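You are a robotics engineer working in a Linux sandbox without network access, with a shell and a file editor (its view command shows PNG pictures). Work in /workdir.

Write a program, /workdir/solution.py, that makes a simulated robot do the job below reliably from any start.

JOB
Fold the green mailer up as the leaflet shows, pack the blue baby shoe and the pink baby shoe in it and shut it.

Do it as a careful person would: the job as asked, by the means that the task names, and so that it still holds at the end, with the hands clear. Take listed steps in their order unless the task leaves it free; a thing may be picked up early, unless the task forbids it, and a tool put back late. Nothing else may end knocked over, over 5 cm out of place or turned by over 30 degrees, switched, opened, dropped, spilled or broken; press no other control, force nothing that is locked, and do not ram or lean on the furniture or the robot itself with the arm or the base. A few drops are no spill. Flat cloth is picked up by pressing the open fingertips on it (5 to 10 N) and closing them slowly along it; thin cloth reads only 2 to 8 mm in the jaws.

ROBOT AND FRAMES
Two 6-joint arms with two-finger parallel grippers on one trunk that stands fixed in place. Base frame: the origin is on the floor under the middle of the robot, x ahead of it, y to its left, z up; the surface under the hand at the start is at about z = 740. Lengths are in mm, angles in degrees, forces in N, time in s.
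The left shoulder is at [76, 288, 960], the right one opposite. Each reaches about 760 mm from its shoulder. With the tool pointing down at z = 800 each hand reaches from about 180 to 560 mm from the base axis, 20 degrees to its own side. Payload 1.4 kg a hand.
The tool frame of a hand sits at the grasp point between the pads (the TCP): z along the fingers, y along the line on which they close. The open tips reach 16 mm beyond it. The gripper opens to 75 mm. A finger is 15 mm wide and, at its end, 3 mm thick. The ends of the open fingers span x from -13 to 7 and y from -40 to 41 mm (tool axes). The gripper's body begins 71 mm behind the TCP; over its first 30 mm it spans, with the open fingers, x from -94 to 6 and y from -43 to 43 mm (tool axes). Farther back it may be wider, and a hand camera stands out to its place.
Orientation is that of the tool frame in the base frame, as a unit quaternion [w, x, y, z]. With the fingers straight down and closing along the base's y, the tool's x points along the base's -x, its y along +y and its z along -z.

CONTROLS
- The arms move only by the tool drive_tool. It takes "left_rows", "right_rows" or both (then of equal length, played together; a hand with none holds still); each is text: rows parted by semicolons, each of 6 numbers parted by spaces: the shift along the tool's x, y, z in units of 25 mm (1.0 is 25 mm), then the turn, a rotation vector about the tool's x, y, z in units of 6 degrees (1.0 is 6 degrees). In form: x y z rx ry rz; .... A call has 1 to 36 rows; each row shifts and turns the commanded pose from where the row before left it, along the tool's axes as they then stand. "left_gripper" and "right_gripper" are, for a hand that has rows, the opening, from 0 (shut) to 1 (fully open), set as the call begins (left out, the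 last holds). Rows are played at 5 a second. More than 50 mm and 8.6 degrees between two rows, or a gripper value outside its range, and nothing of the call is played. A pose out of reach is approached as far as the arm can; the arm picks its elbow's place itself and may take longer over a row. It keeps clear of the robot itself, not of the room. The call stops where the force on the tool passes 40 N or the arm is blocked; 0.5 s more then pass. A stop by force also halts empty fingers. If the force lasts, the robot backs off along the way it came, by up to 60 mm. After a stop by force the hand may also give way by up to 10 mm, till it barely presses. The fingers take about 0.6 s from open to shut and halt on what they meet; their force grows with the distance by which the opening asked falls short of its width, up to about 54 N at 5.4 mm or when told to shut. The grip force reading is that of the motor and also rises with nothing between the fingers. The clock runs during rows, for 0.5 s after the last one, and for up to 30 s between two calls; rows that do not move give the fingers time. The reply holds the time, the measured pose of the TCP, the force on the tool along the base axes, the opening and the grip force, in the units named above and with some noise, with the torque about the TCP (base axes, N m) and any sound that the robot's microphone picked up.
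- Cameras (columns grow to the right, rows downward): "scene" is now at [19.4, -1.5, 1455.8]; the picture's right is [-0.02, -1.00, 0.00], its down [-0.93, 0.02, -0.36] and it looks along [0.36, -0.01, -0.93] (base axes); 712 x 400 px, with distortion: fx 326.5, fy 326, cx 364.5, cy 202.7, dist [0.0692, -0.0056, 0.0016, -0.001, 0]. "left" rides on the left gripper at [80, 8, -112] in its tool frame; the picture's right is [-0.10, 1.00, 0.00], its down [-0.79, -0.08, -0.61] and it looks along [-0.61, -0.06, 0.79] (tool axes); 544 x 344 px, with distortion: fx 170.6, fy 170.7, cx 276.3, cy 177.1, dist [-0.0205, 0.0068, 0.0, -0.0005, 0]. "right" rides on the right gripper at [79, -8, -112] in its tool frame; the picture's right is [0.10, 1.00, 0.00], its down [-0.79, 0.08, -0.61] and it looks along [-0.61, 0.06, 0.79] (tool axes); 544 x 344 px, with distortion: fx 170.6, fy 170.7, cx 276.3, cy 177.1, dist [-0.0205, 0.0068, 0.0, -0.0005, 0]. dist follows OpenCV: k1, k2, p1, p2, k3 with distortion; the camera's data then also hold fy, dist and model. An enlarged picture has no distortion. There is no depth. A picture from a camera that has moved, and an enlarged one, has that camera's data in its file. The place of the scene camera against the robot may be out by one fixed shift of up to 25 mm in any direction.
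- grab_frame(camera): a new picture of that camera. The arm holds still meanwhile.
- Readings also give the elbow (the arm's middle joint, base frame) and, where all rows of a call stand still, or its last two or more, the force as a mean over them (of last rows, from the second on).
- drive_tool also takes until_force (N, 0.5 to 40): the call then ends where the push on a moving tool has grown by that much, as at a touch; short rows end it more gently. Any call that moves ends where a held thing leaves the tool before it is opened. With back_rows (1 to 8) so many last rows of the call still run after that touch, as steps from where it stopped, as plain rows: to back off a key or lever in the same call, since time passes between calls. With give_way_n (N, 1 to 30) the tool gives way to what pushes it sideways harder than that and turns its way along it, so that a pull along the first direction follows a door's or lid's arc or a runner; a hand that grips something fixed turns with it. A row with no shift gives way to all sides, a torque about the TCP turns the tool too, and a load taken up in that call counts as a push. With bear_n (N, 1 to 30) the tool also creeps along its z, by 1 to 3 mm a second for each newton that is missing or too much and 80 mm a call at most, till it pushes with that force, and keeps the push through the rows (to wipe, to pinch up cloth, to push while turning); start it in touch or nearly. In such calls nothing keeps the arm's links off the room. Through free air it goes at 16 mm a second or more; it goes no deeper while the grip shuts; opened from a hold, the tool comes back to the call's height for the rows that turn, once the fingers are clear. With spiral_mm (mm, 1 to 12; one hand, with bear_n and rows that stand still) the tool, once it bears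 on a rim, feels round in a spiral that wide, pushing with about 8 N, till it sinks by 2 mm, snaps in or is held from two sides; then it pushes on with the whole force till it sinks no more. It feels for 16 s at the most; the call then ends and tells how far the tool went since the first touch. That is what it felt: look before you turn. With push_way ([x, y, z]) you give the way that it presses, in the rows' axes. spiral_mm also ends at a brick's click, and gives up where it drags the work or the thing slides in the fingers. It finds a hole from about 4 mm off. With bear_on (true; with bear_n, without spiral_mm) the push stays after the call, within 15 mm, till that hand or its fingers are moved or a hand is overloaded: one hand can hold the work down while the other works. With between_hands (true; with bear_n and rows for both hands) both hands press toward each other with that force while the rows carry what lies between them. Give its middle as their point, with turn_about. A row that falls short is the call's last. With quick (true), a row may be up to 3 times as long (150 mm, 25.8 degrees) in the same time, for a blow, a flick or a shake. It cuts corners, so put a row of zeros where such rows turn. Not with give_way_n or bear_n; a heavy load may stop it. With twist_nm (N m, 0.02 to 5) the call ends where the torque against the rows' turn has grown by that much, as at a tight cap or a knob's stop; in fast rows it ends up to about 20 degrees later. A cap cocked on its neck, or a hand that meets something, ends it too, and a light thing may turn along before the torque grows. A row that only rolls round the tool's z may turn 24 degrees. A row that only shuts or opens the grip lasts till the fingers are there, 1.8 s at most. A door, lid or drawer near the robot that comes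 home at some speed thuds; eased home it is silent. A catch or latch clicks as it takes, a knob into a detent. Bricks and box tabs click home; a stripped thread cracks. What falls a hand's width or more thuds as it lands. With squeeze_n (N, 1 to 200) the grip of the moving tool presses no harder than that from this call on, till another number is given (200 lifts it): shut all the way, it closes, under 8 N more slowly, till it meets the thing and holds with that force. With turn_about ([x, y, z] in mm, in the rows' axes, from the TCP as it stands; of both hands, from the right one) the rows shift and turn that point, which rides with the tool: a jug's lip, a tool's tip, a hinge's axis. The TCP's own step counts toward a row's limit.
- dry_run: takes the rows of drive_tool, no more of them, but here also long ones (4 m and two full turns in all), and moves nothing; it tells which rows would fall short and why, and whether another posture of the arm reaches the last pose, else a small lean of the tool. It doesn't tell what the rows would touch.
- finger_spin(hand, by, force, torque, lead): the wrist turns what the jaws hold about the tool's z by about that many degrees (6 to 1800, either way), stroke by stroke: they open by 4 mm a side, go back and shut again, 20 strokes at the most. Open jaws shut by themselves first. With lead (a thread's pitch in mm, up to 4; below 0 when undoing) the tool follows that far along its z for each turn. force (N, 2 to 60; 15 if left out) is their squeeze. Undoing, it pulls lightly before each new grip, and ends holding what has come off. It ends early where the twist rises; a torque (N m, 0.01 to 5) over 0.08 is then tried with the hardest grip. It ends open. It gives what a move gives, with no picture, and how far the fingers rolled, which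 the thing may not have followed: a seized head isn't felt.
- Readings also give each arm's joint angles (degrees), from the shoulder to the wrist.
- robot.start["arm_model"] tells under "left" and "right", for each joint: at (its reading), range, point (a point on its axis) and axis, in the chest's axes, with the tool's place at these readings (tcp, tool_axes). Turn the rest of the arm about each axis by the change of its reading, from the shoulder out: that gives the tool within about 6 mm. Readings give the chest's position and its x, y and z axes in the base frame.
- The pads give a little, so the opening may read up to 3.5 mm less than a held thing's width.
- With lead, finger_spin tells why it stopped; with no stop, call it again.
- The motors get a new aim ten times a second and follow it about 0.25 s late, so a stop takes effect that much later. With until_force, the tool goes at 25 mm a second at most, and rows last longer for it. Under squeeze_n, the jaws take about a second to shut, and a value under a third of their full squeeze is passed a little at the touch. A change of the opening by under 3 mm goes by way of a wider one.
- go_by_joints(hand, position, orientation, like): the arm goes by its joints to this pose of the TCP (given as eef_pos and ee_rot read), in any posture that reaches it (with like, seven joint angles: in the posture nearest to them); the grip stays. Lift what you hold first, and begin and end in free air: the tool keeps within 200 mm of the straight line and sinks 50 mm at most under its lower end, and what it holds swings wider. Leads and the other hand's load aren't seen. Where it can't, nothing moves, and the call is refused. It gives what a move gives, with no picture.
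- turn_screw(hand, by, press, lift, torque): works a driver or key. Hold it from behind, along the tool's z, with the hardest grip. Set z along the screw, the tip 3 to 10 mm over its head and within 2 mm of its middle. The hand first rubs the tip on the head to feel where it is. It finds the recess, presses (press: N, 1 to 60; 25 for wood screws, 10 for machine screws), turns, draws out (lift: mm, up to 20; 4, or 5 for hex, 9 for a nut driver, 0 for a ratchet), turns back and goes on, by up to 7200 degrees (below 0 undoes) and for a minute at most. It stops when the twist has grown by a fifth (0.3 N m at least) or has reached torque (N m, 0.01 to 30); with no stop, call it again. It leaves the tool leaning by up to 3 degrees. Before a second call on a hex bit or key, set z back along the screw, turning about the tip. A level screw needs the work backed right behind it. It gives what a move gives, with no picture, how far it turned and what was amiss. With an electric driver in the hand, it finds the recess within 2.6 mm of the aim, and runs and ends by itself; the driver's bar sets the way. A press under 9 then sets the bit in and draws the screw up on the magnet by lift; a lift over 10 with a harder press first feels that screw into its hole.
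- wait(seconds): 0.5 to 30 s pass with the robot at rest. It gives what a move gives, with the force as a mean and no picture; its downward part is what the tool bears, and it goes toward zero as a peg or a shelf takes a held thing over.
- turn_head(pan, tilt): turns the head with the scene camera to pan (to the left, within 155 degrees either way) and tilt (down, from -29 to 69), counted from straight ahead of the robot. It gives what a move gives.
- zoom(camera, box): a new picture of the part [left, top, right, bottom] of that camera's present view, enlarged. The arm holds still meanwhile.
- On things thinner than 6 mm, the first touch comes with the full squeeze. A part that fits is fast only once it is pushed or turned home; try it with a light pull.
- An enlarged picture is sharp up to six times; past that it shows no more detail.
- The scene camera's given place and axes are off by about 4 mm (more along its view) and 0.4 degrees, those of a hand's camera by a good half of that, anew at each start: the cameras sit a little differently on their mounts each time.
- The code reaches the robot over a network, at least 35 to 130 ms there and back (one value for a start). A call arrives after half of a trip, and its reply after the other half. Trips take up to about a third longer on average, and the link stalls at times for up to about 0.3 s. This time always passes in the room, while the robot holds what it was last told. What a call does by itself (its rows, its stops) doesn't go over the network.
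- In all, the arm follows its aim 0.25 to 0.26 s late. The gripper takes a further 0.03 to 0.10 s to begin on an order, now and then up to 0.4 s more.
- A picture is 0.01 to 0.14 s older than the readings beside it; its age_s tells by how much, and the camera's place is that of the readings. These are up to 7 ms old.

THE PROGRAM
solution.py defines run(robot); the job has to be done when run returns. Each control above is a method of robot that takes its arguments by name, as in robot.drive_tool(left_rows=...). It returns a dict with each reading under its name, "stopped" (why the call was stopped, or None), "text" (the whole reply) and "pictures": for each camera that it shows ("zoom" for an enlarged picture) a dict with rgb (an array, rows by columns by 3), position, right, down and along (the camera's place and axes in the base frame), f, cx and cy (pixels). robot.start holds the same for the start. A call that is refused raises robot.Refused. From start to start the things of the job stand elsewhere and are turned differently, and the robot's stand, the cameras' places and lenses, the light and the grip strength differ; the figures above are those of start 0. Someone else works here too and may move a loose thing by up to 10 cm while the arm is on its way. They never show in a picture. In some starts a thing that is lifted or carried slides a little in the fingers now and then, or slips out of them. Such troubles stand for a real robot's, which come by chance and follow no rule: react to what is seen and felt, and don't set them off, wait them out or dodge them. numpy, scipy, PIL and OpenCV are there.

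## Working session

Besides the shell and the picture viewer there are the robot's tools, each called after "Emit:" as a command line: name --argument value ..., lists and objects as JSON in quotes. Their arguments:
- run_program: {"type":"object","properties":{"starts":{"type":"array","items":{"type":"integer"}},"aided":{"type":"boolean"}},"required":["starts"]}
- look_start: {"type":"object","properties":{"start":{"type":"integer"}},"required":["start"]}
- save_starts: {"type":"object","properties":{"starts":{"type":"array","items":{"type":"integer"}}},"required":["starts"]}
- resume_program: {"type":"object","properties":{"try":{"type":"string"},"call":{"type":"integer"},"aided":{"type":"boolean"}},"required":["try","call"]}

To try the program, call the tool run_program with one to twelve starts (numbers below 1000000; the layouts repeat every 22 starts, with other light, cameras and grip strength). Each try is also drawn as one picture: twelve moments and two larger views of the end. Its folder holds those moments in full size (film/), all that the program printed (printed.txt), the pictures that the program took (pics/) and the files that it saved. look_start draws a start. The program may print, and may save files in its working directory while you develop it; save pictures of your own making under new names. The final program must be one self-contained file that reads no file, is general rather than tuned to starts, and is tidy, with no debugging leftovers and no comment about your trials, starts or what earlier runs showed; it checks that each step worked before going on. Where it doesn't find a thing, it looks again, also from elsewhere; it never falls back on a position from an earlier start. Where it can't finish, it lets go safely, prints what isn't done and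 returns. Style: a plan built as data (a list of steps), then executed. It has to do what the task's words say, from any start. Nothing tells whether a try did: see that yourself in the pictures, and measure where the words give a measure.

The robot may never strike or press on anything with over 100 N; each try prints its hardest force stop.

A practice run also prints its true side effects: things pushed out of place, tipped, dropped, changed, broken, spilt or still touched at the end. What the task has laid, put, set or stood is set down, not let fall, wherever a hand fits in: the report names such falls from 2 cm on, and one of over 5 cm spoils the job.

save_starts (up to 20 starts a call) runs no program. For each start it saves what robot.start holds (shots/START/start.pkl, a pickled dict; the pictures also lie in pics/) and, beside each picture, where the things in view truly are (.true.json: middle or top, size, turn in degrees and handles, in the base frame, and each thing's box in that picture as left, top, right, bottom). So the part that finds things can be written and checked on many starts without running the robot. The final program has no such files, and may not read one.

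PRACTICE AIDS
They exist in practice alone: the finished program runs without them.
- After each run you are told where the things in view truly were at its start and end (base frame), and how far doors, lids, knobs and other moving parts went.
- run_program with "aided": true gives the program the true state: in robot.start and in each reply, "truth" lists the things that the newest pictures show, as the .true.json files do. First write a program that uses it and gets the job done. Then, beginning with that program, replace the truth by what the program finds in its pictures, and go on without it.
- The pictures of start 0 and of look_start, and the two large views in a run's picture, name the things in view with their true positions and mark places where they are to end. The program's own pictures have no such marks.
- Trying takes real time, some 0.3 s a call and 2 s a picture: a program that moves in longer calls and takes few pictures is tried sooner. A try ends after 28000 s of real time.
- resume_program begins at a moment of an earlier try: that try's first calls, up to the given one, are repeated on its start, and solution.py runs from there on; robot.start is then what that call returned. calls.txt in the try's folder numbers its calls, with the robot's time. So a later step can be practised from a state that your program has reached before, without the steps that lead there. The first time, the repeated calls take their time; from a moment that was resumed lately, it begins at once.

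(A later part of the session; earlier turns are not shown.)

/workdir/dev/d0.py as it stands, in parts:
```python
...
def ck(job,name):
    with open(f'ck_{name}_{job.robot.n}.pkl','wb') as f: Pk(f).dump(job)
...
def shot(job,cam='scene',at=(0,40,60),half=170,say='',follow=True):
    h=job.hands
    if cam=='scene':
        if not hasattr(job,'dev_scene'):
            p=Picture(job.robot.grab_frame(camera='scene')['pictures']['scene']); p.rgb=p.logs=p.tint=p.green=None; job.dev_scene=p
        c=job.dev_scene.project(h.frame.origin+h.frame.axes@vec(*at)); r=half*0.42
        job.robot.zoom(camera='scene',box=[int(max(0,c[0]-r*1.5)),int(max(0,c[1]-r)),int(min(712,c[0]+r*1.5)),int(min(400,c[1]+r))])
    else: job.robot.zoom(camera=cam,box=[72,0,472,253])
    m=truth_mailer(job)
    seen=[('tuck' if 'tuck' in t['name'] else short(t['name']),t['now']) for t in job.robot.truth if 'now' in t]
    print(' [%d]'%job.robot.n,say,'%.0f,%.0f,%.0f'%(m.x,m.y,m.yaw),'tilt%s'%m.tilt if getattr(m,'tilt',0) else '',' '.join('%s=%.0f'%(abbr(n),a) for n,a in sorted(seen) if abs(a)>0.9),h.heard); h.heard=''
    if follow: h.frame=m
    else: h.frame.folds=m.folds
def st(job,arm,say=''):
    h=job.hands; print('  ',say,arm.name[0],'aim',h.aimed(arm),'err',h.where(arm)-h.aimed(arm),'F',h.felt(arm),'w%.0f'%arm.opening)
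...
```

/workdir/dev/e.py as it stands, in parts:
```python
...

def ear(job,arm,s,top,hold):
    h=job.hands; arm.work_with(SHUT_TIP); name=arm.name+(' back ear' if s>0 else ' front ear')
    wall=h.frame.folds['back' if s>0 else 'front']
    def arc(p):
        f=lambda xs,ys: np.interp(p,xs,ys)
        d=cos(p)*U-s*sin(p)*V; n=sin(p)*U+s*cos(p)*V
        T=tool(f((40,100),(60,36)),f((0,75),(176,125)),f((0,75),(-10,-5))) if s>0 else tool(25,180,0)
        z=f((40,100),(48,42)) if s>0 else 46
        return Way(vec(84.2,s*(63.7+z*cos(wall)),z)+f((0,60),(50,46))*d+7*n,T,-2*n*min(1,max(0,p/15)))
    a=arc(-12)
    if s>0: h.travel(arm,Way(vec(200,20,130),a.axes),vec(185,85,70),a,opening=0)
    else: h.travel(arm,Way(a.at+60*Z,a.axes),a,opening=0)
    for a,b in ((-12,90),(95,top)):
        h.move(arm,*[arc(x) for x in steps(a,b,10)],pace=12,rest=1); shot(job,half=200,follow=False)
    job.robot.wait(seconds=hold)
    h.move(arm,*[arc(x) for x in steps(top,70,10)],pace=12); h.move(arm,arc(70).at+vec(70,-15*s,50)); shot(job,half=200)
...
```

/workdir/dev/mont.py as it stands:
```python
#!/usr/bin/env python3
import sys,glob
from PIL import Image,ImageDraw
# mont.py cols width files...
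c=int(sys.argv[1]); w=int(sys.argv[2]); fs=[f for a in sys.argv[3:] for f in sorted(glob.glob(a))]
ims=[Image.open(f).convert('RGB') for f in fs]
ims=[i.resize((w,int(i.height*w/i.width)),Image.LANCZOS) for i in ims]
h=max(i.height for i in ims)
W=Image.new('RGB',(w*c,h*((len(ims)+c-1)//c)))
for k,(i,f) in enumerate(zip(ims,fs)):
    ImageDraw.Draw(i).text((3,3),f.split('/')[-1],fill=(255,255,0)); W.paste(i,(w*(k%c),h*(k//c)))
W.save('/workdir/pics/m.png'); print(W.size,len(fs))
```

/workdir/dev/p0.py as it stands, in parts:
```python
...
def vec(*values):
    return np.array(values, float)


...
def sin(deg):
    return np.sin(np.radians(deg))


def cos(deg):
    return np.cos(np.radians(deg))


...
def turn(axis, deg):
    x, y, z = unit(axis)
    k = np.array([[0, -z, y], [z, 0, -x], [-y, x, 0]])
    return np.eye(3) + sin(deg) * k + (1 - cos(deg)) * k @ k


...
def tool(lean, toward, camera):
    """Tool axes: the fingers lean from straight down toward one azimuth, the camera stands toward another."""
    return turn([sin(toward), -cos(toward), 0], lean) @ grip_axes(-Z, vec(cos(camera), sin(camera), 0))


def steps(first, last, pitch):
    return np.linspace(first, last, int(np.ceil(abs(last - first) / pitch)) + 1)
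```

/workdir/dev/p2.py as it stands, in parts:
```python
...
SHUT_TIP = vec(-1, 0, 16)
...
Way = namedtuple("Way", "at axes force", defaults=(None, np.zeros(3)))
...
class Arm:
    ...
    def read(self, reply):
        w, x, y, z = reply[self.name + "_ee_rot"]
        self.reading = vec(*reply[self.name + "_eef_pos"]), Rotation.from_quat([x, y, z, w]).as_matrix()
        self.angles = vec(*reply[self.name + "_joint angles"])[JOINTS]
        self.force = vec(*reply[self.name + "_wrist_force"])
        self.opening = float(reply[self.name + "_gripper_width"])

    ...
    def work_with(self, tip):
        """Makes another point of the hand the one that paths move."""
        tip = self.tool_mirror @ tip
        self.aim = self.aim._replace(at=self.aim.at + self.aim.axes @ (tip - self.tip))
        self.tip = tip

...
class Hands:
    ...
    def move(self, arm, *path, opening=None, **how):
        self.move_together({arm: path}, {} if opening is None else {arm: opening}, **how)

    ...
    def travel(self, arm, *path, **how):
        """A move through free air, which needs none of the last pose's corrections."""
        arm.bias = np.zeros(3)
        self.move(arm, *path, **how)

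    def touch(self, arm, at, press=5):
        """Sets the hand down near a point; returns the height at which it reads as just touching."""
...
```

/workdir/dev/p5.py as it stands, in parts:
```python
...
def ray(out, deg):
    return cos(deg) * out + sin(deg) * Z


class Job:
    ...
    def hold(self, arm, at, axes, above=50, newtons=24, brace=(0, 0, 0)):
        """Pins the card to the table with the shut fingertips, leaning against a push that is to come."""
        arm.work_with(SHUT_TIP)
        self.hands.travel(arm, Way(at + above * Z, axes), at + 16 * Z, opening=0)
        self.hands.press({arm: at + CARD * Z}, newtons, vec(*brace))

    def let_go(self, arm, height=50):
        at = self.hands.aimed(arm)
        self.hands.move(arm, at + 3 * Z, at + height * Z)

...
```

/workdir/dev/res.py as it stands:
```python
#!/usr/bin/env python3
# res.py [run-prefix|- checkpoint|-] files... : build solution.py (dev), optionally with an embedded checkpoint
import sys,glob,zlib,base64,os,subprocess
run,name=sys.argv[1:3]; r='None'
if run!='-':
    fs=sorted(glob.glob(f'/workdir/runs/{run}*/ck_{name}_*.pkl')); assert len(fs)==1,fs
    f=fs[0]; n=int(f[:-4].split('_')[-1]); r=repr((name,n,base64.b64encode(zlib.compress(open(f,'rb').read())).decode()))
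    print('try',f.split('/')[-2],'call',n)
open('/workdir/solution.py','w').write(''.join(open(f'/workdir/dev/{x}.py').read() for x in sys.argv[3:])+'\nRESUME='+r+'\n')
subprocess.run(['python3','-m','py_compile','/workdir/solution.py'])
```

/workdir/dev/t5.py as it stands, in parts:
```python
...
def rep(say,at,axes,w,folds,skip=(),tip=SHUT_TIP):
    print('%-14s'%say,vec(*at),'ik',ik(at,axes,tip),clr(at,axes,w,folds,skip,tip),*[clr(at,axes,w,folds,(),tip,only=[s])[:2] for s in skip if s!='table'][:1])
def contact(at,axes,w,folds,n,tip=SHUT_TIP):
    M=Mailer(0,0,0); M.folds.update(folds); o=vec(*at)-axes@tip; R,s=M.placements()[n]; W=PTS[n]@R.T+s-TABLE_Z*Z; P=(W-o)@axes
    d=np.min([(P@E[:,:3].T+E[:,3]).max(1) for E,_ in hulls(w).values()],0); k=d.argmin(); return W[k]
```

```bash
cd /workdir/dev; python3 - <<'E'
s=open('e.py').read()
s=s[:s.index('def ear(')]
s+='''
def ear1(job,arm,s,top):
    h=job.hands; arm.work_with(SHUT_TIP); T=tool(52,174,-96)
    def arc(p):
        d=cos(p)*U-s*sin(p)*V; n=sin(p)*U+s*cos(p)*V
        return Way(vec(84.2,s*64,14+max(0,p-60)/4)+47*d+6*n,T,-2*n*min(1,max(0,p/15)))
    a=arc(-32)
    h.travel(arm,Way(vec(180,a.at[1],75),T),a.at+vec(40,0,15),a,opening=0)
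    h.move(arm,*[arc(x) for x in steps(-32,30,10)],pace=12,rest=1); st(job,arm); shot(job,half=200,follow=False)
    h.move(arm,*[arc(x) for x in steps(40,top,10)],pace=12,rest=1); st(job,arm); shot(job,half=200,follow=False)
    h.move(arm,*[arc(x) for x in steps(top,55,15)],vec(180,s*25,75),pace=12); shot(job,half=200)
def plough(job,arm,hold):
    h=job.hands; arm.work_with(SHUT_TIP); T=turn(U,10)@tool(18,180,0)
    h.travel(arm,Way(vec(165,0,90),T),vec(145,0,45),opening=40)
    h.move(arm,Way(vec(85,0,45),T,-2*U),pace=12,rest=1); st(job,arm); shot(job,half=200,follow=False)
    h.move(arm,Way(vec(55,0,45),T,-4*U),pace=12,rest=1); st(job,arm); shot(job,half=200,follow=False)
    h.move(arm,Way(vec(52,0,45),T,-3*U),opening=62,pace=12,rest=3); st(job,arm); shot(job,half=200,follow=False)
    job.robot.wait(seconds=hold)
    h.move(arm,vec(80,0,45),pace=8); h.move(arm,vec(115,0,45),vec(160,0,110),pace=15,opening=40); shot(job,half=200)
def experiment(job,at):
    h=job.hands; L,R=h.both
    shot(job,half=200)
    ear1(job,L,-1,105); ear1(job,L,1,105); ck(job,'ears1'); plough(job,L,10); ck(job,'earsL')
'''
open('e.py','w').write(s)
E
./res.py 040 front2 p0 p1 p2 p3 p5 d0 e
```

```text
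try 040_start12 call 167
```

Emit:
resume_program --try "040_start12" --call 167 --aided true

```text
start 12: the program ran to its end; ended at 367 s after 26 calls; force stops 0; side effects: shoe mailer right side is still touched; picture: runs/041_start12/film.png
truly, at the start (base frame, mm): green mailer middle [386.0, -37.0, 741.0], turned -80.0 degrees; blue baby shoe middle [400.0, 349.0, 768.0], turned -22.0 degrees; green mailer inside top [390.0, -37.0, 743.0], turned -80.0 degrees; pink baby shoe middle [468.0, -381.0, 768.0], turned -26.0 degrees; green mailer right front ear middle [309.0, -167.0, 741.0], turned to -0.0 degrees (shut 90.0, open 0.0); green mailer left wall top middle [356.0, 125.0, 741.0], turned to 0.0 degrees (shut 90.0, open 0.0); green mailer left inner wall middle [349.0, 163.0, 741.0], turned to 0.0 degrees (shut 90.0, open 0.0); green mailer left outer wall middle [363.0, 86.0, 741.0], turned to -0.0 degrees (shut 90.0, open 0.0); green mailer left front ear middle [268.0, 57.0, 741.0], turned to -0.0 degrees (shut 90.0, open 0.0); green mailer front wall middle [288.0, -55.0, 741.0], turned to 0.0 degrees (shut 90.0, open 0.0); green mailer right outer wall middle [409.0, -160.0, 741.0], turned to 0.0 degrees (shut 90.0, open 0.0); green mailer right wall top middle [416.0, -199.0, 741.0], turned to 0.0 degrees (shut 90.0, open 0.0); green mailer right inner wall middle [423.0, -238.0, 741.0], turned to 0.0 degrees (shut 90.0, open 0.0); green mailer left back ear middle [463.0, 93.0, 741.0], turned to 0.0 degrees (shut 90.0, open 0.0); green mailer right back ear middle [504.0, -131.0, 741.0], turned to 0.0 degrees (shut 90.0, open 0.0); green mailer back wall middle [485.0, -19.0, 741.0], turned to -0.0 degrees (shut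 90.0, open 0.0)
truly, at the end (base frame, mm): green mailer middle [405.0, 5.0, 741.0], turned -90.0 degrees; blue baby shoe middle [400.0, 349.0, 768.0], turned -22.0 degrees; green mailer inside top [409.0, 5.0, 743.0], turned -90.0 degrees; pink baby shoe middle [468.0, -381.0, 768.0], turned -26.0 degrees; green mailer right wall top middle [405.0, -160.0, 741.0], turned to 1.3 degrees (shut 90.0, open 0.0); green mailer right outer wall middle [405.0, -120.0, 741.0], turned to -0.1 degrees (shut 90.0, open 0.0); green mailer right inner wall middle [405.0, -198.0, 751.0], turned to 13.7 degrees (shut 90.0, open 0.0); green mailer right front ear middle [326.0, -108.0, 774.0], turned to -14.3 degrees (shut 90.0, open 0.0); green mailer right back ear middle [481.0, -109.0, 775.0], turned to -8.4 degrees (shut 90.0, open 0.0); green mailer left lid wing middle [489.0, 109.0, 876.0], turned to 11.4 degrees (shut 90.0, open 0.0); green mailer left back ear middle [455.0, 108.0, 781.0], turned to 50.6 degrees (shut 90.0, open 0.0); green mailer left inner wall middle [405.0, 208.0, 751.0], turned to 15.0 degrees (shut 90.0, open 0.0); green mailer left front ear middle [360.0, 90.0, 783.0], turned to 88.5 degrees (shut 90.0, open 0.0); green mailer left wall top middle [405.0, 170.0, 742.0], turned to -0.1 degrees (shut 90.0, open 0.0); green mailer left outer wall middle [405.0, 130.0, 742.0], turned to 0.0 degrees (shut 90.0, open 0.0); green mailer right lid wing middle [500.0, -99.0, 874.0], turned to -11.4 degrees (shut 90.0, open 0.0)
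truly, parts that move: green mailer right front ear turns from 90 (shut) to 0 (open) degrees: -0 at the start, -30.7 to -0 on the way, -14.3 at the end; green mailer left wall top turns from 90 (shut) to 0 (open) degrees: 0 at the start, -0.1 to 0 on the way, -0.1 at the end; green mailer left inner wall turns from 90 (shut) to 0 (open) degrees: 0 at the start, 0 to 15 on the way, 15 at the end; green mailer left outer wall turns from 90 (shut) to 0 (open) degrees: -0 at the start, -0.2 to -0 on the way, 0 at the end; green mailer left front ear turns from 90 (shut) to 0 (open) degrees: -0 at the start, -30.7 to 148.4 on the way, 88.5 at the end; green mailer front wall turns from 90 (shut) to 0 (open) degrees: 0 at the start, 0 to 149.1 on the way, 75.4 at the end; green mailer right outer wall turns from 90 (shut) to 0 (open) degrees: 0 at the start, -0.1 to 0.9 on the way, -0.1 at the end; green mailer right wall top turns from 90 (shut) to 0 (open) degrees: 0 at the start, 0 to 2.4 on the way, 1.3 at the end
 [168]  405,5,-90  bac=86 fro=89 LFear=-14 Linn=15 RBear=-8 RFear=-14 Rinn=14 Rtop=1 Rwin=-11 
    l aim [127.9 -45.7  14. ] err [1.3 1.6 2.3] F [ 0.8 -3.5  1.2] w0
 [171]  405,5,-90  fro=93 LBear=-8 LFear=32 Linn=15 RBear=-8 RFear=-14 Rinn=14 Rtop=1 Rwin=-11 
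    l aim [ 77.8 -17.   25.2] err [ 0.4 -7.7  0. ] F [ 1.  -0.8 -1.8] w0
 [173]  405,5,-90 tilt1 bac=86 fro=86 LBear=-8 LFear=106 Linn=15 RBear=-8 RFear=-14 Rinn=14 Rtop=1 
 [175]  405,5,-90  LBear=-8 LFear=54 Linn=15 Lwin=11 RBear=-8 RFear=-14 Rinn=14 Rtop=1 Rwin=-11 
    l aim [127.9  45.7  14. ] err [ 0.1 -6.4 -2.9] F [ 2.1  3.4 -2.4] w0
 [178]  405,5,-90  bac=87 LBear=41 LFear=54 Linn=15 Lwin=11 RBear=-8 RFear=-14 Rinn=14 Rtop=1 
    l aim [77.8 17.  25.2] err [ 0.7 -3.8 -0.3] F [ 1.6  0.7 -2.8] w0
 [180]  405,5,-90  bac=79 fro=86 LBear=100 LFear=54 Linn=15 RBear=-8 RFear=-14 Rinn=14 Rtop=1 
 [182]  405,5,-90  LBear=51 LFear=54 Linn=15 Lwin=11 RBear=-8 RFear=-14 Rinn=14 Rtop=1 Rwin=-11 
    l aim [85.  0. 45.] err [-1.9  0.1  2.6] F [ 2.5 -2.4  1.9] w40
 [185]  405,5,-90  bac=78 fro=86 LBear=51 LFear=110 Lwin=11 RBear=-8 RFear=-14 Rinn=14 Rtop=1 
    l aim [55.  0. 45.] err [-10.4  -0.8   4.8] F [ 2.6 -1.2  0.7] w40
 [187]  405,5,-90  bac=78 fro=88 LBear=51 LFear=139 Lwin=11 RBear=-8 RFear=-14 Rinn=14 Rtop=1 
    l aim [52.  0. 45.] err [-10.6   1.9   4.9] F [ 1.9 -1.2  1. ] w62
 [189]  405,5,-90  bac=78 fro=86 LBear=51 LFear=148 Lwin=11 lid=3 RBear=-8 RFear=-14 Rinn=14 Rtop=1 
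 [193]  405,5,-90  LBear=51 LFear=88 Linn=15 Lwin=11 RBear=-8 RFear=-14 Rinn=14 Rtop=1 Rwin=-11
```

```bash
cd /workdir/dev; python3 - <<'E'
s=open('e.py').read()
s=s[:s.index('def ear1(')]
s+='''
def ear1(job,arm,s,top):
    h=job.hands; arm.work_with(SHUT_TIP); T=tool(52,174,-96)
    def arc(p):
        d=cos(p)*U-s*sin(p)*V; n=sin(p)*U+s*cos(p)*V
        return Way(vec(84.2,s*65,16)+46*d+6*n,T,-1*n*min(1,max(0,p/15)))
    a=arc(-32)
    h.travel(arm,Way(vec(180,a.at[1],75),T),a.at+vec(40,0,15),a,opening=0)
    h.move(arm,*[arc(x) for x in steps(-32,top,10)],pace=12,rest=1); shot(job,half=200,follow=False)
    h.move(arm,*[arc(x) for x in steps(top,55,15)],vec(180,s*25,75),pace=12); shot(job,half=200)
def plough(job,arm,hold):
    h=job.hands; arm.work_with(SHUT_TIP); T=turn(U,8)@tool(18,180,0)
    h.travel(arm,Way(vec(165,2,90),T),vec(145,2,45),opening=62)
    h.move(arm,Way(vec(85,2,45),T,-2*U),pace=12,rest=1); st(job,arm); shot(job,half=200,follow=False)
    h.move(arm,Way(vec(50,2,45),T,-2*U),pace=12,rest=1); st(job,arm); shot(job,half=200,follow=False)
    job.robot.wait(seconds=hold)
    h.move(arm,vec(115,2,45),vec(160,2,110),pace=12); shot(job,half=200)
def roll(job,arm):
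    h=job.hands; arm.work_with(SHUT_TIP); T=lambda lean: turn(U,12)@tool(lean,180,-90); v=-28
    def arc(a):
        k=max(0,1-a/60)
        return Way(vec(87.6,v,1.3)+(134+12*k)*ray(U,a)+4*ray(U,a-90)-11*k*Z,T(25-a/9),-2*k*ray(U,a))
    def over(t): return Way(vec(85,v,74)+56*ray(U,t)+4*ray(U,t-90),T(15-(t-90)/12))
    h.travel(arm,Way(vec(260,v,90),T(25)),vec(255,v,25),opening=0)
    f=h.touch(arm,vec(252,v,0)); print('floor',f)
    h.move(arm,vec(252,v,f+2),vec(232,v,f+2),*[arc(a) for a in steps(8,45,6)],pace=12,rest=1); shot(job,half=200,follow=False)
    h.move(arm,*[arc(a) for a in steps(50,88,8)],pace=15,rest=1); shot(job,half=200,follow=False)
    h.move(arm,*[over(t) for t in steps(95,160,10)],pace=12,rest=1); st(job,arm); shot(job,half=200,follow=False)
    for w in (20,42,64):
        arm.work_with(SHUT_TIP); at=over(160).at+w/2*U
        h.move(arm,at,opening=w,pace=6)
    shot(job,half=200,follow=False); ck(job,'over'+arm.name)
    h.move(arm,vec(64,v,76),Way(vec(64,v,40),T(3)),pace=8,rest=1); st(job,arm); shot(job,half=200,follow=False)
    for w in (50,36,22,12,5):
        h.move(arm,Way(vec(min(84.5,95-w/2),v,40),T(0)),opening=w,pace=4); st(job,arm)
        if w in (36,12,5): shot(job,half=200,follow=False)
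def experiment(job,at):
    h=job.hands; L,R=h.both
    shot(job,half=200)
    plough(job,L,10); ck(job,'earsL')
    job.let_go(R,60); h.move(R,vec(200,-20,100)); shot(job,half=200)
    job.hold(L,vec(148,0,0),tool(32,180,-90),newtons=26); shot(job,half=200)
    ear1(job,R,-1,105); ear1(job,R,1,105); plough(job,R,10); ck(job,'earsR')
    job.let_go(L,110); h.move(R,vec(230,-20,110)); job.hold(L,vec(20,-22,0),turn(U,10)@tool(18,180,-90),above=110,newtons=18); shot(job,half=200); ck(job,'in')
    roll(job,R); ck(job,'right')
'''
open('e.py','w').write(s)
E
./res.py 041 earsL p0 p1 p2 p3 p5 d0 e
```

```text
try 041_start12 call 193
```

Emit:
resume_program --try "041_start12" --call 193 --aided true

```text
start 12: the program ran to its end; ended at 476 s after 59 calls; force stops 1, the hardest at 51 N; side effects: shoe mailer is still touched; shoe mailer right inner is still touched; shoe mailer left front ear is still touched; picture: runs/042_start12/film.png
truly, at the start (base frame, mm): green mailer middle [386.0, -37.0, 741.0], turned -80.0 degrees; blue baby shoe middle [400.0, 349.0, 768.0], turned -22.0 degrees; green mailer inside top [390.0, -37.0, 743.0], turned -80.0 degrees; pink baby shoe middle [468.0, -381.0, 768.0], turned -26.0 degrees; green mailer right front ear middle [309.0, -167.0, 741.0], turned to -0.0 degrees (shut 90.0, open 0.0); green mailer left wall top middle [356.0, 125.0, 741.0], turned to 0.0 degrees (shut 90.0, open 0.0); green mailer left inner wall middle [349.0, 163.0, 741.0], turned to 0.0 degrees (shut 90.0, open 0.0); green mailer left outer wall middle [363.0, 86.0, 741.0], turned to -0.0 degrees (shut 90.0, open 0.0); green mailer left front ear middle [268.0, 57.0, 741.0], turned to -0.0 degrees (shut 90.0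, open 0.0); green mailer front wall middle [288.0, -55.0, 741.0], turned to 0.0 degrees (shut 90.0, open 0.0); green mailer right outer wall middle [409.0, -160.0, 741.0], turned to 0.0 degrees (shut 90.0, open 0.0); green mailer right wall top middle [416.0, -199.0, 741.0], turned to 0.0 degrees (shut 90.0, open 0.0); green mailer right inner wall middle [423.0, -238.0, 741.0], turned to 0.0 degrees (shut 90.0, open 0.0); green mailer left back ear middle [463.0, 93.0, 741.0], turned to 0.0 degrees (shut 90.0, open 0.0); green mailer right back ear middle [504.0, -131.0, 741.0], turned to 0.0 degrees (shut 90.0, open 0.0); green mailer back wall middle [485.0, -19.0, 741.0], turned to -0.0 degrees (shut 90.0, open 0.0)
truly, at the end (base frame, mm): green mailer middle [414.0, 8.0, 741.0], turned -89.0 degrees; blue baby shoe middle [400.0, 349.0, 768.0], turned -22.0 degrees; green mailer inside top [418.0, 8.0, 743.0], turned -89.0 degrees; pink baby shoe middle [468.0, -381.0, 768.0], turned -26.0 degrees; green mailer right inner wall middle [414.0, -61.0, 820.0], turned to 49.7 degrees (shut 90.0, open 0.0); green mailer front wall middle [343.0, 7.0, 777.0], turned to 79.1 degrees (shut 90.0, open 0.0); green mailer right wall top middle [415.0, -99.0, 815.0], turned to 52.0 degrees (shut 90.0, open 0.0); green mailer right front ear middle [372.0, -79.0, 782.0], turned to 86.8 degrees (shut 90.0, open 0.0); green mailer left front ear middle [370.0, 93.0, 782.0], turned to 88.3 degrees (shut 90.0, open 0.0); green mailer right outer wall middle [415.0, -91.0, 777.0], turned to 74.1 degrees (shut 90.0, open 0.0); green mailer right back ear middle [460.0, -79.0, 783.0], turned to 84.8 degrees (shut 90.0, open 0.0); green mailer left outer wall middle [412.0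, 133.0, 742.0], turned to 0.0 degrees (shut 90.0, open 0.0); green mailer back wall middle [488.0, 8.0, 777.0], turned to 74.2 degrees (shut 90.0, open 0.0); green mailer left back ear middle [464.0, 111.0, 781.0], turned to 50.5 degrees (shut 90.0, open 0.0); green mailer left wall top middle [412.0, 172.0, 742.0], turned to 1.2 degrees (shut 90.0, open 0.0); green mailer right lid wing middle [518.0, -95.0, 872.0], turned to -11.3 degrees (shut 90.0, open 0.0)
truly, parts that move: green mailer right front ear turns from 90 (shut) to 0 (open) degrees: -0 at the start, -22.8 to 145.9 on the way, 86.8 at the end; green mailer left wall top turns from 90 (shut) to 0 (open) degrees: 0 at the start, -0.1 to 1.2 on the way, 1.2 at the end; green mailer left inner wall turns from 90 (shut) to 0 (open) degrees: 0 at the start, 0 to 15 on the way, 15 at the end; green mailer left outer wall turns from 90 (shut) to 0 (open) degrees: -0 at the start, -0.2 to 0.5 on the way, 0 at the end; green mailer left front ear turns from 90 (shut) to 0 (open) degrees: -0 at the start, -14.7 to 148.5 on the way, 88.3 at the end; green mailer front wall turns from 90 (shut) to 0 (open) degrees: 0 at the start, 0 to 93.1 on the way, 79.1 at the end; green mailer right outer wall turns from 90 (shut) to 0 (open) degrees: 0 at the start, -0.1 to 91.2 on the way, 74.1 at the end; green mailer right wall top turns from 90 (shut) to 0 (open) degrees: 0 at the start, 0 to 52.2 on the way, 52 at the end
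=127 Linn=15 Lwin=12 RBear=-8 RFear=-14 Rinn=14 Rtop=1 
    l aim [50.  2. 45.] err [-4.1 -3.6  1.3] F [ 1.9 -2.3  1.4] w62
 [199]  409,5,-91  bac=76 fro=79 LBear=51 LFear=148 Lwin=12 RBear=-8 RFear=-14 Rinn=14 Rtop=1 
 [202]  409,5,-91  LBear=51 LFear=89 Linn=15 Lwin=12 RBear=-8 RFear=-14 Rinn=14 Rtop=1 Rwin=-11 
 [205]  409,5,-91  LBear=51 LFear=89 Linn=15 Lwin=12 RBear=-8 RFear=-14 Rinn=14 Rtop=1 Rwin=-11 
 [211]  409,5,-91  LBear=51 LFear=89 Linn=15 Ltop=1 Lwin=12 RBear=-8 RFear=-14 Rinn=14 Rtop=1 Rwin=-11 
 [214]  413,7,-90  bac=75 fro=88 LBear=51 LFear=89 Linn=15 Ltop=1 RBear=-8 RFear=96 Rinn=14 Rtop=1 
 [216]  413,7,-90  fro=88 LBear=51 LFear=89 Linn=15 Ltop=1 Lwin=12 RBear=-8 RFear=48 Rinn=14 Rtop=1 
 [219]  413,7,-90  bac=81 fro=88 LBear=51 LFear=89 Linn=15 Ltop=1 RBear=95 RFear=48 Rinn=14 Rtop=1 
 [221]  413,7,-90  LBear=51 LFear=89 Linn=15 Ltop=1 Lwin=12 RBear=48 RFear=48 Rinn=14 Rtop=1 Rwin=-11 
    r aim [85.  2. 45.] err [-0.5 -0.3  2.4] F [ 3.2 -3.   1.2] w62
 [224]  413,7,-90  fro=87 LBear=51 LFear=89 Linn=15 Ltop=1 RBear=102 RFear=114 Rinn=14 Rtop=1 Rwin=-11 
    r aim [50.  2. 45.] err [-2.8  1.5  1.7] F [ 2.4 -2.   1.9] w62
 [226]  413,7,-90  bac=79 fro=89 LBear=51 LFear=89 Linn=15 Ltop=1 lid=2 RBear=140 RFear=146 Rwin=-11 
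 [229]  413,7,-90  LBear=51 LFear=89 Linn=15 Ltop=1 Lwin=12 RBear=83 RFear=87 Rinn=14 Rtop=1 Rwin=-11 
 [236]  413,7,-90  bac=74 fro=78 LBear=51 LFear=88 Ltop=1 lid=2 RBear=83 RFear=87 Rinn=14 Rtop=1 
floor 0.5322376605099512
 [242]  414,8,-89  bac=74 fro=79 LBear=51 LFear=88 Ltop=1 RBear=83 RFear=87 Rinn=32 Rout=25 Rtop=10 Rwin=-11 
 [244]  414,8,-89  bac=74 fro=79 LBear=51 LFear=88 Ltop=1 RBear=83 RFear=87 Rinn=28 Rout=71 Rtop=8 Rwin=-11 
    r aim [ 33.7 -28.   96.9] err [ 1.2 -0.6 -1.7] F [ 2.1 -2.2  2. ] w0
 [246]  414,8,-89  bac=74 fro=79 LBear=51 LFear=88 Ltop=1 lid=2 RBear=93 RFear=95 Rinn=55 Rout=91 Rtop=18 
 [250]  414,8,-89  bac=74 fro=79 LBear=51 LFear=88 Ltop=1 RBear=88 RFear=88 Rinn=64 Rout=85 Rtop=16 Rwin=-11 
FAILED a move was cut short (stopped in row 8 (right hand): the force on the tool passed its limit at 51 N (the readings are from after the stop); the commanded pose is now the measured one) ['roll:744', 'move:322', 'move_together:330', 'follow:354']
    l aim [ 20.  -22.    3.6] err [ 2.4 -4.5 -2.9] F [ 1.1 -1.   5.4] w0
    r aim [ 68.7 -28.9  78.5] err [0. 0. 0.] F [-0.2  0.4 18.2] w64
 [252]  414,8,-89  bac=74 fro=79 LBear=50 LFear=88 Ltop=1 RBear=85 RFear=87 Rinn=50 Rout=74 Rtop=52 Rwin=-11
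```

```bash
cd /workdir; head -4 runs/042*/printed.txt | cut -c1-150; dev/mont.py 3 520 $(ls runs/042*/pics/*.png | sed -n '2,5p;17,30p')
```

```text
 [194]  405,5,-90  LBear=51 LFear=88 Linn=15 Lwin=11 RBear=-8 RFear=-14 Rinn=14 Rtop=1 Rwin=-11 
    l aim [85.  2. 45.] err [  4.7 -17.   -1. ] F [ 3.7 -5.5  3.4] w62
 [197]  409,5,-91  fro=78 LBear=85 LFear=127 Linn=15 Lwin=12 RBear=-8 RFear=-14 Rinn=14 Rtop=1 
    l aim [50.  2. 45.] err [-4.1 -3.6  1.3] F [ 1.9 -2.3  1.4] w62
(1560, 870) 8
```

View /workdir/pics/m.png

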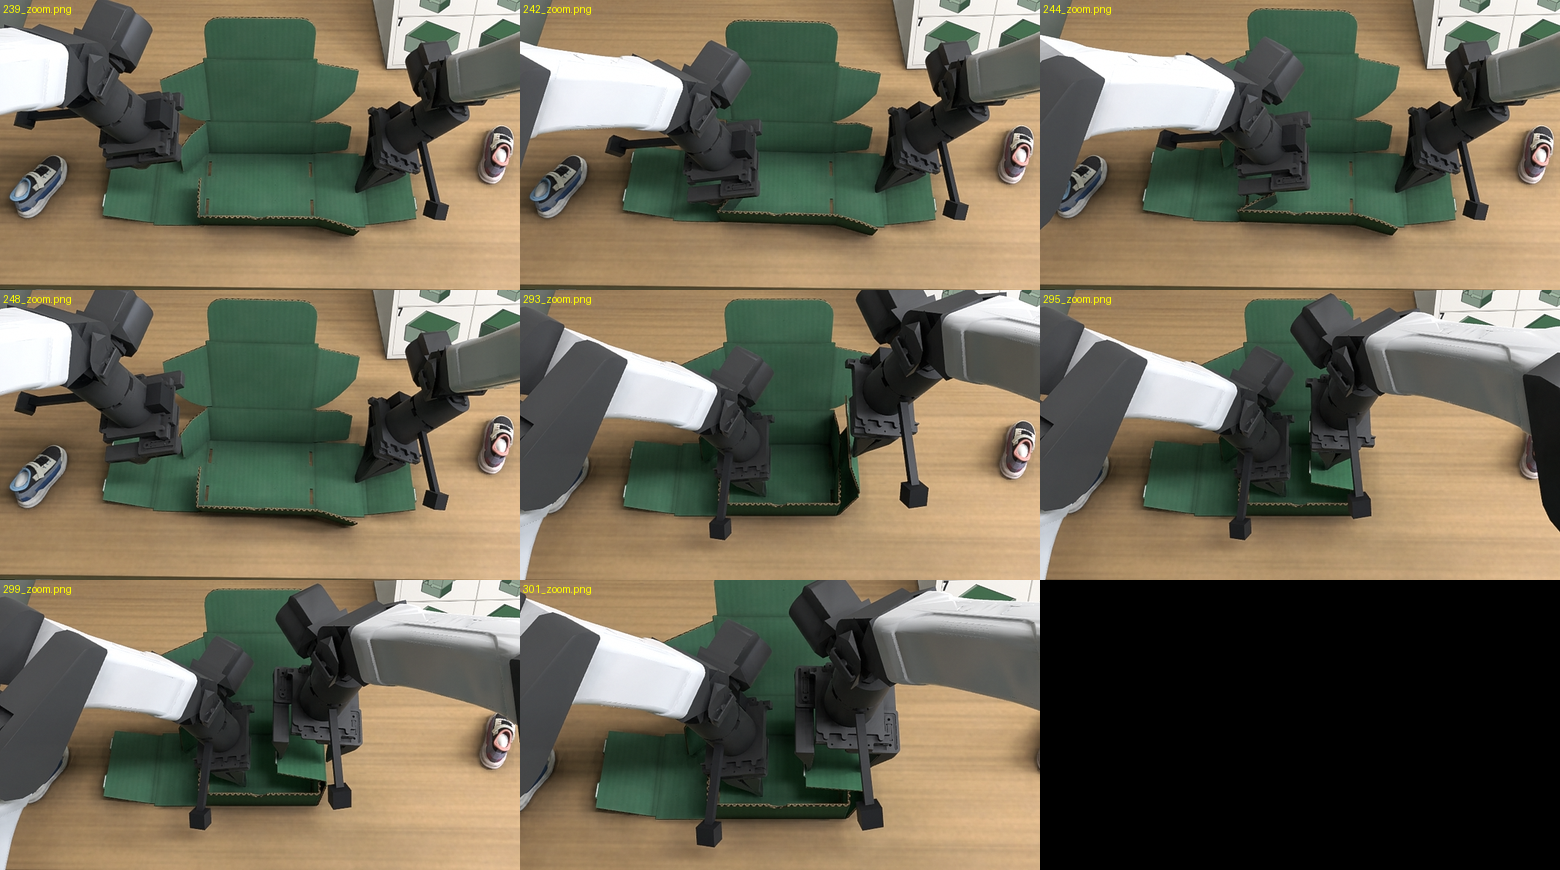

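```bash
cd /workdir/dev
cat > /tmp/a.py <<'E'
exec(open('t5.py').read())
F={'front':87,'back':86,'right inner':15,'right wing':13,'lid':2}
for s,n in ((1,'right back ear'),(-1,'right front ear')):
  for p in (-32,0,45,70,90,105,120,135,150,160):
    f=lambda xs,ys: np.interp(p,xs,ys)
    d=cos(p)*U-s*sin(p)*V; nn=sin(p)*U+s*cos(p)*V
    T=tool(53,f((60,135),(174,137)),f((60,135),(-96,-143))) if s>0 else tool(f((60,110),(52,57)),f((60,110),(174,160)),f((60,110),(-96,-104)))
    at=vec(84.2,s*65,16)+46*d+6*nn; G={**F,n:max(p,-14),**({'right back ear':86} if s<0 else {'right front ear':-14})}
    rep('%s %d'%(n[6:],p),at,T,0,G,[n,'base','right outer']); print('      ',contact(at,T,0,G,n))
for lean,u in ((12,18),(18,20)):
  for z in (3,60,110): rep('holder',(u,-20,z),turn(U,10)@tool(lean,180,-90),0,{**F,'right front ear':92,'right back ear':92,'back':90,'front':90},['base'])
E
python3 /tmp/a.py | paste - -
```

```text
back ear -32   [120.  94.  16.] ik 35 (17.4, 'body', 'right inner') (2.1, 'f+1')	       [142.  82.  54.]
back ear 0     [130.  71.  16.] ik 35 (10.7, 'body', 'right inner') (-4.2, 'f+0')	       [144.  66.  30.]
back ear 45    [121.  37.  16.] ik 35 (11.8, 'body', 'right inner') (0.6, 'f+0')	       [118.  31.  20.]
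back ear 70    [106.  24.  16.] ik 37 (13.2, 'body', 'right inner') (0.9, 'f+0')	       [102.  16.  21.]
back ear 90    [90. 19. 16.] ik 42 (10.1, 'body', 'right inner') (0.8, 'f+0')	       [84. 13. 17.]
back ear 105   [78. 19. 16.] ik 42 (7.5, 'body', 'right inner') (1.5, 'f+0')	       [71. 15. 17.]
back ear 120   [66. 22. 16.] ik 37 (7.6, 'body', 'right inner') (2.4, 'f+0')	       [58. 20. 17.]
back ear 135   [56. 28. 16.] ik 34 (6.9, 'body', 'right inner') (2.6, 'f+0')	       [48. 28. 20.]
back ear 150   [47. 37. 16.] ik 33 (8.9, 'body', 'right inner') (2.2, 'f+0')	       [50. 45. 15.]
back ear 160   [43. 44. 16.] ik 33 (5.5, 'body', 'right wing') (1.1, 'f+0')	       [47. 51. 19.]
front ear -32  [120. -94.  16.] ik 34 (12.0, 'body', 'right inner') (-6.0, 'f+1')	       [142. -80.  38.]
front ear 0    [130. -71.  16.] ik 36 (9.8, 'body', 'right inner') (-4.6, 'f+0')	       [144. -65.  30.]
front ear 45   [121. -37.  16.] ik 36 (11.4, 'body', 'right inner') (-0.3, 'f+0')	       [126. -23.  24.]
front ear 70   [106. -24.  16.] ik 37 (14.0, 'body', 'right inner') (2.5, 'f+0')	       [102. -16.  20.]
front ear 90   [ 90. -19.  16.] ik 38 (11.7, 'f+0', 'right back ear') (2.4, 'f+0')	       [ 84. -25.  20.]
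front ear 105  [ 78. -19.  16.] ik 39 (8.0, 'f+0', 'right back ear') (0.6, 'f+0')	       [ 74. -26.  16.]
front ear 120  [ 66. -22.  16.] ik 37 (5.7, 'f+1', 'right back ear') (0.5, 'f+0')	       [ 64. -30.  19.]
front ear 135  [ 56. -28.  16.] ik 36 (5.5, 'f+1', 'right back ear') (-0.4, 'f+0')	       [ 53. -34.  19.]
front ear 150  [ 47. -37.  16.] ik 34 (5.4, 'f+1', 'front') (-1.7, 'f+0')	       [ 46. -43.  19.]
front ear 160  [ 43. -44.  16.] ik 33 (-2.3, 'f+1', 'front') (-2.6, 'f+1')	       [ 62. -58.  42.]
holder         [ 18. -20.   3.] ik 63 (1.9, 'body', 'right wing') (-0.8, 'f-0')	holder         [ 18. -20.  60.] ik 53 (0.7, 'body', 'lid') (42.7, 'f+0')
holder         [ 18. -20. 110.] ik 44 (-0.7, 'body', 'tuck') (82.6, 'f+0')	holder         [ 20. -20.   3.] ik 65 (-2.3, 'body', 'right front ear') (-0.4, 'f+0')
holder         [ 20. -20.  60.] ik 60 (-1.7, 'body', 'right wing') (40.3, 'f+0')	holder         [ 20. -20. 110.] ik 50 (-1.2, 'body', 'lid') (77.7, 'f+0')
```

```bash
cd /workdir/dev; python3 - <<'E'
s=open('e.py').read()
s=s[:s.index('def ear1(')]
s+='''
def ear(job,arm,s,top=153,hold=10):
    h=job.hands; arm.work_with(SHUT_TIP)
    def arc(p):
        f=lambda xs,ys: np.interp(p,xs,ys)
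        d=cos(p)*U-s*sin(p)*V; n=sin(p)*U+s*cos(p)*V
        T=tool(53,f((60,135),(174,137)),f((60,135),(-96,-143))) if s>0 else tool(f((60,110),(52,57)),f((60,110),(174,160)),f((60,110),(-96,-104)))
        return Way(vec(84.2,s*65,16)+46*d+f((90,130),(6,4))*n,T,-1*n*min(1,max(0,p/15)))
    a=arc(-34)
    h.travel(arm,Way(vec(185,a.at[1],75),a.axes),a.at+vec(45,0,15),a,opening=0)
    h.move(arm,*[arc(x) for x in steps(-34,top,10)],pace=12,rest=1); st(job,arm); shot(job,half=200,follow=False)
    job.robot.wait(seconds=hold)
    h.move(arm,*[arc(x) for x in steps(top,65,12)],vec(180,s*25,75),pace=12); shot(job,half=200)
def roll(job,arm):
    h=job.hands; arm.work_with(SHUT_TIP); T=lambda lean: turn(U,8)@tool(lean,180,-90); v=-30
    def arc(a):
        k=max(0,1-a/60)
        return Way(vec(87.6,v,1.3)+(134+12*k)*ray(U,a)+4*ray(U,a-90)-11*k*Z,T(25-a/9),-2*k*ray(U,a))
    def over(t,w):
        R=T(np.interp(t,(165,205),(15,0)))
        return Way(vec(85,v,74)+np.interp(t,(100,180,230),(53,58,55))*ray(U,t)+np.interp(t,(180,230),(4,2))*ray(U,t-90)+w/2*R[:,1]*np.sign(R[0,1]),R)
    h.travel(arm,Way(vec(260,v,90),T(25)),vec(255,v,25),opening=0)
    f=h.touch(arm,vec(252,v,0))
    h.move(arm,vec(252,v,f+2),vec(232,v,f+2),*[arc(a) for a in steps(8,85,7)],over(100,0),pace=12,rest=1); shot(job,half=200,follow=False)
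    for t,w in ((120,36),(145,75)): h.move(arm,over(t,w),opening=w,pace=8)
    shot(job,half=200,follow=False); ck(job,'over'+arm.name)
    h.move(arm,*[over(t,75) for t in steps(150,205,10)],pace=8,rest=1); st(job,arm); shot(job,half=200,follow=False)
    for t,w in ((207,60),(218,49),(230,39),(241,29),(252,19),(263,10),(266,4)):
        h.move(arm,over(t,max(w,8)),opening=w,pace=4)
        if w in (49,29,10,4): st(job,arm); shot(job,half=200,follow=False)
def experiment(job,at):
    h=job.hands; L,R=h.both
    shot(job,half=200)
    ear(job,L,1); ear(job,L,-1); ck(job,'earsL')
    job.let_go(R,60); h.move(R,vec(200,-20,100))
    job.hold(L,vec(148,0,0),tool(32,180,-90),newtons=26); shot(job,half=200)
    ear(job,R,1); ear(job,R,-1); ck(job,'earsR')
    job.let_go(L,110); h.move(R,vec(230,-20,110)); job.hold(L,vec(15,-34,0),turn(U,5)@tool(11,180,-90),above=110,newtons=18); shot(job,half=200); ck(job,'in')
    roll(job,R); ck(job,'right')
'''
open('e.py','w').write(s)
E
./res.py 040 front2 p0 p1 p2 p3 p5 d0 e
```

```text
try 040_start12 call 167
```

Emit:
resume_program --try "040_start12" --call 167 --aided true

```text
start 12: the program ran to its end; ended at 449 s after 50 calls; force stops 0; side effects: shoe mailer is still touched; shoe mailer right inner is still touched; picture: runs/043_start12/film.png
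truly, at the start (base frame, mm): green mailer middle [386.0, -37.0, 741.0], turned -80.0 degrees; blue baby shoe middle [400.0, 349.0, 768.0], turned -22.0 degrees; green mailer inside top [390.0, -37.0, 743.0], turned -80.0 degrees; pink baby shoe middle [468.0, -381.0, 768.0], turned -26.0 degrees; green mailer right front ear middle [309.0, -167.0, 741.0], turned to -0.0 degrees (shut 90.0, open 0.0); green mailer left wall top middle [356.0, 125.0, 741.0], turned to 0.0 degrees (shut 90.0, open 0.0); green mailer left inner wall middle [349.0, 163.0, 741.0], turned to 0.0 degrees (shut 90.0, open 0.0); green mailer left outer wall middle [363.0, 86.0, 741.0], turned to -0.0 degrees (shut 90.0, open 0.0); green mailer left front ear middle [268.0, 57.0, 741.0], turned to -0.0 degrees (shut 90.0, open 0.0); green mailer front wall middle [288.0, -55.0, 741.0], turned to 0.0 degrees (shut 90.0, open 0.0); green mailer right outer wall middle [409.0, -160.0, 741.0], turned to 0.0 degrees (shut 90.0, open 0.0); green mailer right wall top middle [416.0, -199.0, 741.0], turned to 0.0 degrees (shut 90.0, open 0.0); green mailer right inner wall middle [423.0, -238.0, 741.0], turned to 0.0 degrees (shut 90.0, open 0.0); green mailer left back ear middle [463.0, 93.0, 741.0], turned to 0.0 degrees (shut 90.0, open 0.0); green mailer right back ear middle [504.0, -131.0, 741.0], turned to 0.0 degrees (shut 90.0, open 0.0); green mailer back wall middle [485.0, -19.0, 741.0], turned to -0.0 degrees (shut 90.0, open 0.0)
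truly, at the end (base frame, mm): green mailer middle [407.0, 5.0, 741.0], turned -89.0 degrees; blue baby shoe middle [400.0, 349.0, 768.0], turned -22.0 degrees; green mailer inside top [411.0, 5.0, 743.0], turned -89.0 degrees; pink baby shoe middle [468.0, -381.0, 768.0], turned -26.0 degrees; green mailer right wall top middle [409.0, -81.0, 818.0], turned to 14.0 degrees (shut 90.0, open 0.0); green mailer right inner wall middle [408.0, -44.0, 822.0], turned to 73.2 degrees (shut 90.0, open 0.0); green mailer front wall middle [339.0, 4.0, 777.0], turned to 83.2 degrees (shut 90.0, open 0.0); green mailer right front ear middle [369.0, -77.0, 780.0], turned to 95.8 degrees (shut 90.0, open 0.0); green mailer left front ear middle [366.0, 85.0, 780.0], turned to 98.3 degrees (shut 90.0, open 0.0); green mailer right outer wall middle [409.0, -82.0, 778.0], turned to 90.9 degrees (shut 90.0, open 0.0); green mailer left outer wall middle [405.0, 130.0, 742.0], turned to 0.0 degrees (shut 90.0, open 0.0); green mailer right back ear middle [484.0, -78.0, 786.0], turned to 90.7 degrees (shut 90.0, open 0.0); green mailer left back ear middle [481.0, 94.0, 786.0], turned to 85.7 degrees (shut 90.0, open 0.0); green mailer back wall middle [501.0, 7.0, 763.0], turned to 36.2 degrees (shut 90.0, open 0.0); green mailer left wall top middle [404.0, 170.0, 742.0], turned to 1.0 degrees (shut 90.0, open 0.0); green mailer left inner wall middle [404.0, 208.0, 752.0], turned to 15.0 degrees (shut 90.0, open 0.0)
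truly, parts that move: green mailer right front ear turns from 90 (shut) to 0 (open) degrees: -0 at the start, -17.8 to 157.4 on the way, 95.8 at the end; green mailer left wall top turns from 90 (shut) to 0 (open) degrees: 0 at the start, -0.1 to 1 on the way, 1 at the end; green mailer left inner wall turns from 90 (shut) to 0 (open) degrees: 0 at the start, 0 to 15 on the way, 15 at the end; green mailer left outer wall turns from 90 (shut) to 0 (open) degrees: -0 at the start, -0.1 to -0 on the way, 0 at the end; green mailer left front ear turns from 90 (shut) to 0 (open) degrees: -0 at the start, -14.3 to 164.6 on the way, 98.3 at the end; green mailer front wall turns from 90 (shut) to 0 (open) degrees: 0 at the start, 0 to 92.4 on the way, 83.2 at the end; green mailer right outer wall turns from 90 (shut) to 0 (open) degrees: 0 at the start, -0.1 to 90.9 on the way, 90.9 at the end; green mailer right wall top turns from 90 (shut) to 0 (open) degrees: 0 at the start, 0 to 14.5 on the way, 14 at the end
 [168]  405,5,-90  bac=86 fro=89 LFear=-14 Linn=15 RBear=-8 RFear=-14 Rinn=14 Rtop=1 Rwin=-11 
    l aim [45.  40.6 16. ] err [-0.9 -3.2  1.1] F [ 1.4 -3.   2.6] w0
 [171]  405,5,-90  bac=71 fro=89 LBear=144 LFear=-14 Lwin=11 RBear=-8 RFear=-14 Rinn=14 Rtop=1 
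 [174]  405,5,-90  LBear=86 LFear=-14 Linn=15 Lwin=11 RBear=-8 RFear=-14 Rinn=14 Rtop=1 Rwin=-11 
    l aim [ 45.  -40.6  16. ] err [ 0.8 -5.4 -1.8] F [-0.3  2.4 -1.8] w0
 [177]  405,5,-90  bac=72 fro=79 LBear=86 LFear=164 Linn=15 RBear=-8 RFear=-14 Rinn=14 Rtop=1 
 [180]  405,5,-90  LBear=86 LFear=98 Linn=15 Lwin=11 RBear=-8 RFear=-14 Rinn=14 Rtop=1 Rwin=-11 
 [187]  405,5,-90  LBear=86 LFear=98 Linn=15 Lwin=11 RBear=-8 RFear=-14 Rinn=14 Rtop=1 Rwin=-11 
    r aim [45.  40.6 16. ] err [ 0.4 -2.3 -4.4] F [ 1.1 -1.5  2.6] w0
 [190]  407,5,-89  bac=31 fro=79 LBear=86 LFear=98 Linn=15 RBear=80 RFear=-14 Rinn=14 Rtop=1 
 [193]  407,5,-89  fro=79 LBear=86 LFear=98 Linn=15 RBear=34 RFear=-14 Rinn=14 Rtop=1 Rwin=-11 
    r aim [ 45.  -40.6  16. ] err [-0.8 -1.6 -1.5] F [ 0.4  1.6 -0.9] w0
 [196]  407,5,-89  bac=37 fro=83 LBear=86 LFear=98 Linn=15 Ltop=1 RBear=34 RFear=157 Rinn=14 Rtop=1 
 [199]  407,5,-89  bac=37 fro=83 LBear=86 LFear=98 Linn=15 Ltop=1 RBear=34 RFear=94 Rinn=14 Rtop=1 
 [206]  407,5,-89  bac=37 fro=83 LBear=86 LFear=98 Linn=15 Ltop=1 RBear=34 RFear=94 Rinn=14 Rtop=1 
 [212]  407,5,-89  bac=36 fro=83 LBear=86 LFear=98 Linn=15 Ltop=1 RBear=76 RFear=94 Rinn=33 Rout=74 Rtop=11 
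 [215]  407,5,-89  bac=36 fro=83 LBear=86 LFear=98 Linn=15 Ltop=1 RBear=89 RFear=94 Rinn=43 Rout=90 Rtop=14 
FAILED a move was cut short (right hand out of reach, approached as far as the arm can: row 7 (row 7: the arm would meet the other arm; short by 7.0 mm and 3.0 degrees)) ['roll:739', 'move:322', 'move_together:330', 'follow:354']
    l aim [ 15.  -34.    2.7] err [ 3.9 -4.5 -4.6] F [ 1.   0.5 16.7] w0
    r aim [ 64.1 -29.6  75.4] err [0. 0. 0.] F [ 2.7 -2.4  1.9] w75
 [217]  407,5,-89  bac=36 fro=83 LBear=86 LFear=98 Linn=15 Ltop=1 RBear=91 RFear=96 Rinn=73 Rout=91 Rtop=14
```

```bash
cd /workdir/dev; cp e.py e_walls.py; python3 - <<'E'
s=open('e.py').read()
s=s[:s.index('def experiment(')]
s+='''
def experiment(job,at):
    h=job.hands; L,R=h.both
    shot(job,half=200); T=tool(55,110,0); L.work_with(SHUT_TIP)
    P=lambda a: vec(45,63.7,0)+150*ray(V,a)+5*ray(V,a+90)
    h.travel(L,Way(vec(120,-20,190),T),P(100),opening=0)
    for a in (82,77,70,62):
        h.move(L,P(a+10),P(a),pace=6,rest=1); shot(job,half=200,say='out %d'%a)
        h.move(L,P(100),pace=6,rest=1); shot(job,half=200,say='free')
    T=tool(62,175,-95); P=lambda a: vec(100,63.7,0)+146*ray(V,a)+7*ray(V,a-90)
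    h.travel(L,vec(190,0,170),Way(P(55)+80*U,T),P(55))
    for a in (82,90,97):
        h.move(L,P(a-10),P(a),pace=6,rest=1); shot(job,half=200,say='in %d'%a)
        h.move(L,P(62),pace=6,rest=1); shot(job,half=200,say='free')
'''
open('e.py','w').write(s)
E
sed -i "s/' '.join('%s=%.0f'%(abbr(n),a) for n,a in sorted(seen) if abs(a)>0.9)/' '.join('%s=%.0f'%(abbr(n),a) for n,a in sorted(seen) if abs(a-job.__dict__.setdefault('dev_last',{}).get(n,0))>0.7 and not job.dev_last.update({n:a}))/" d0.py; grep -c dev_last d0.py
./res.py 040 front2 p0 p1 p2 p3 p5 d0 e
```

```text
1
try 040_start12 call 167
```

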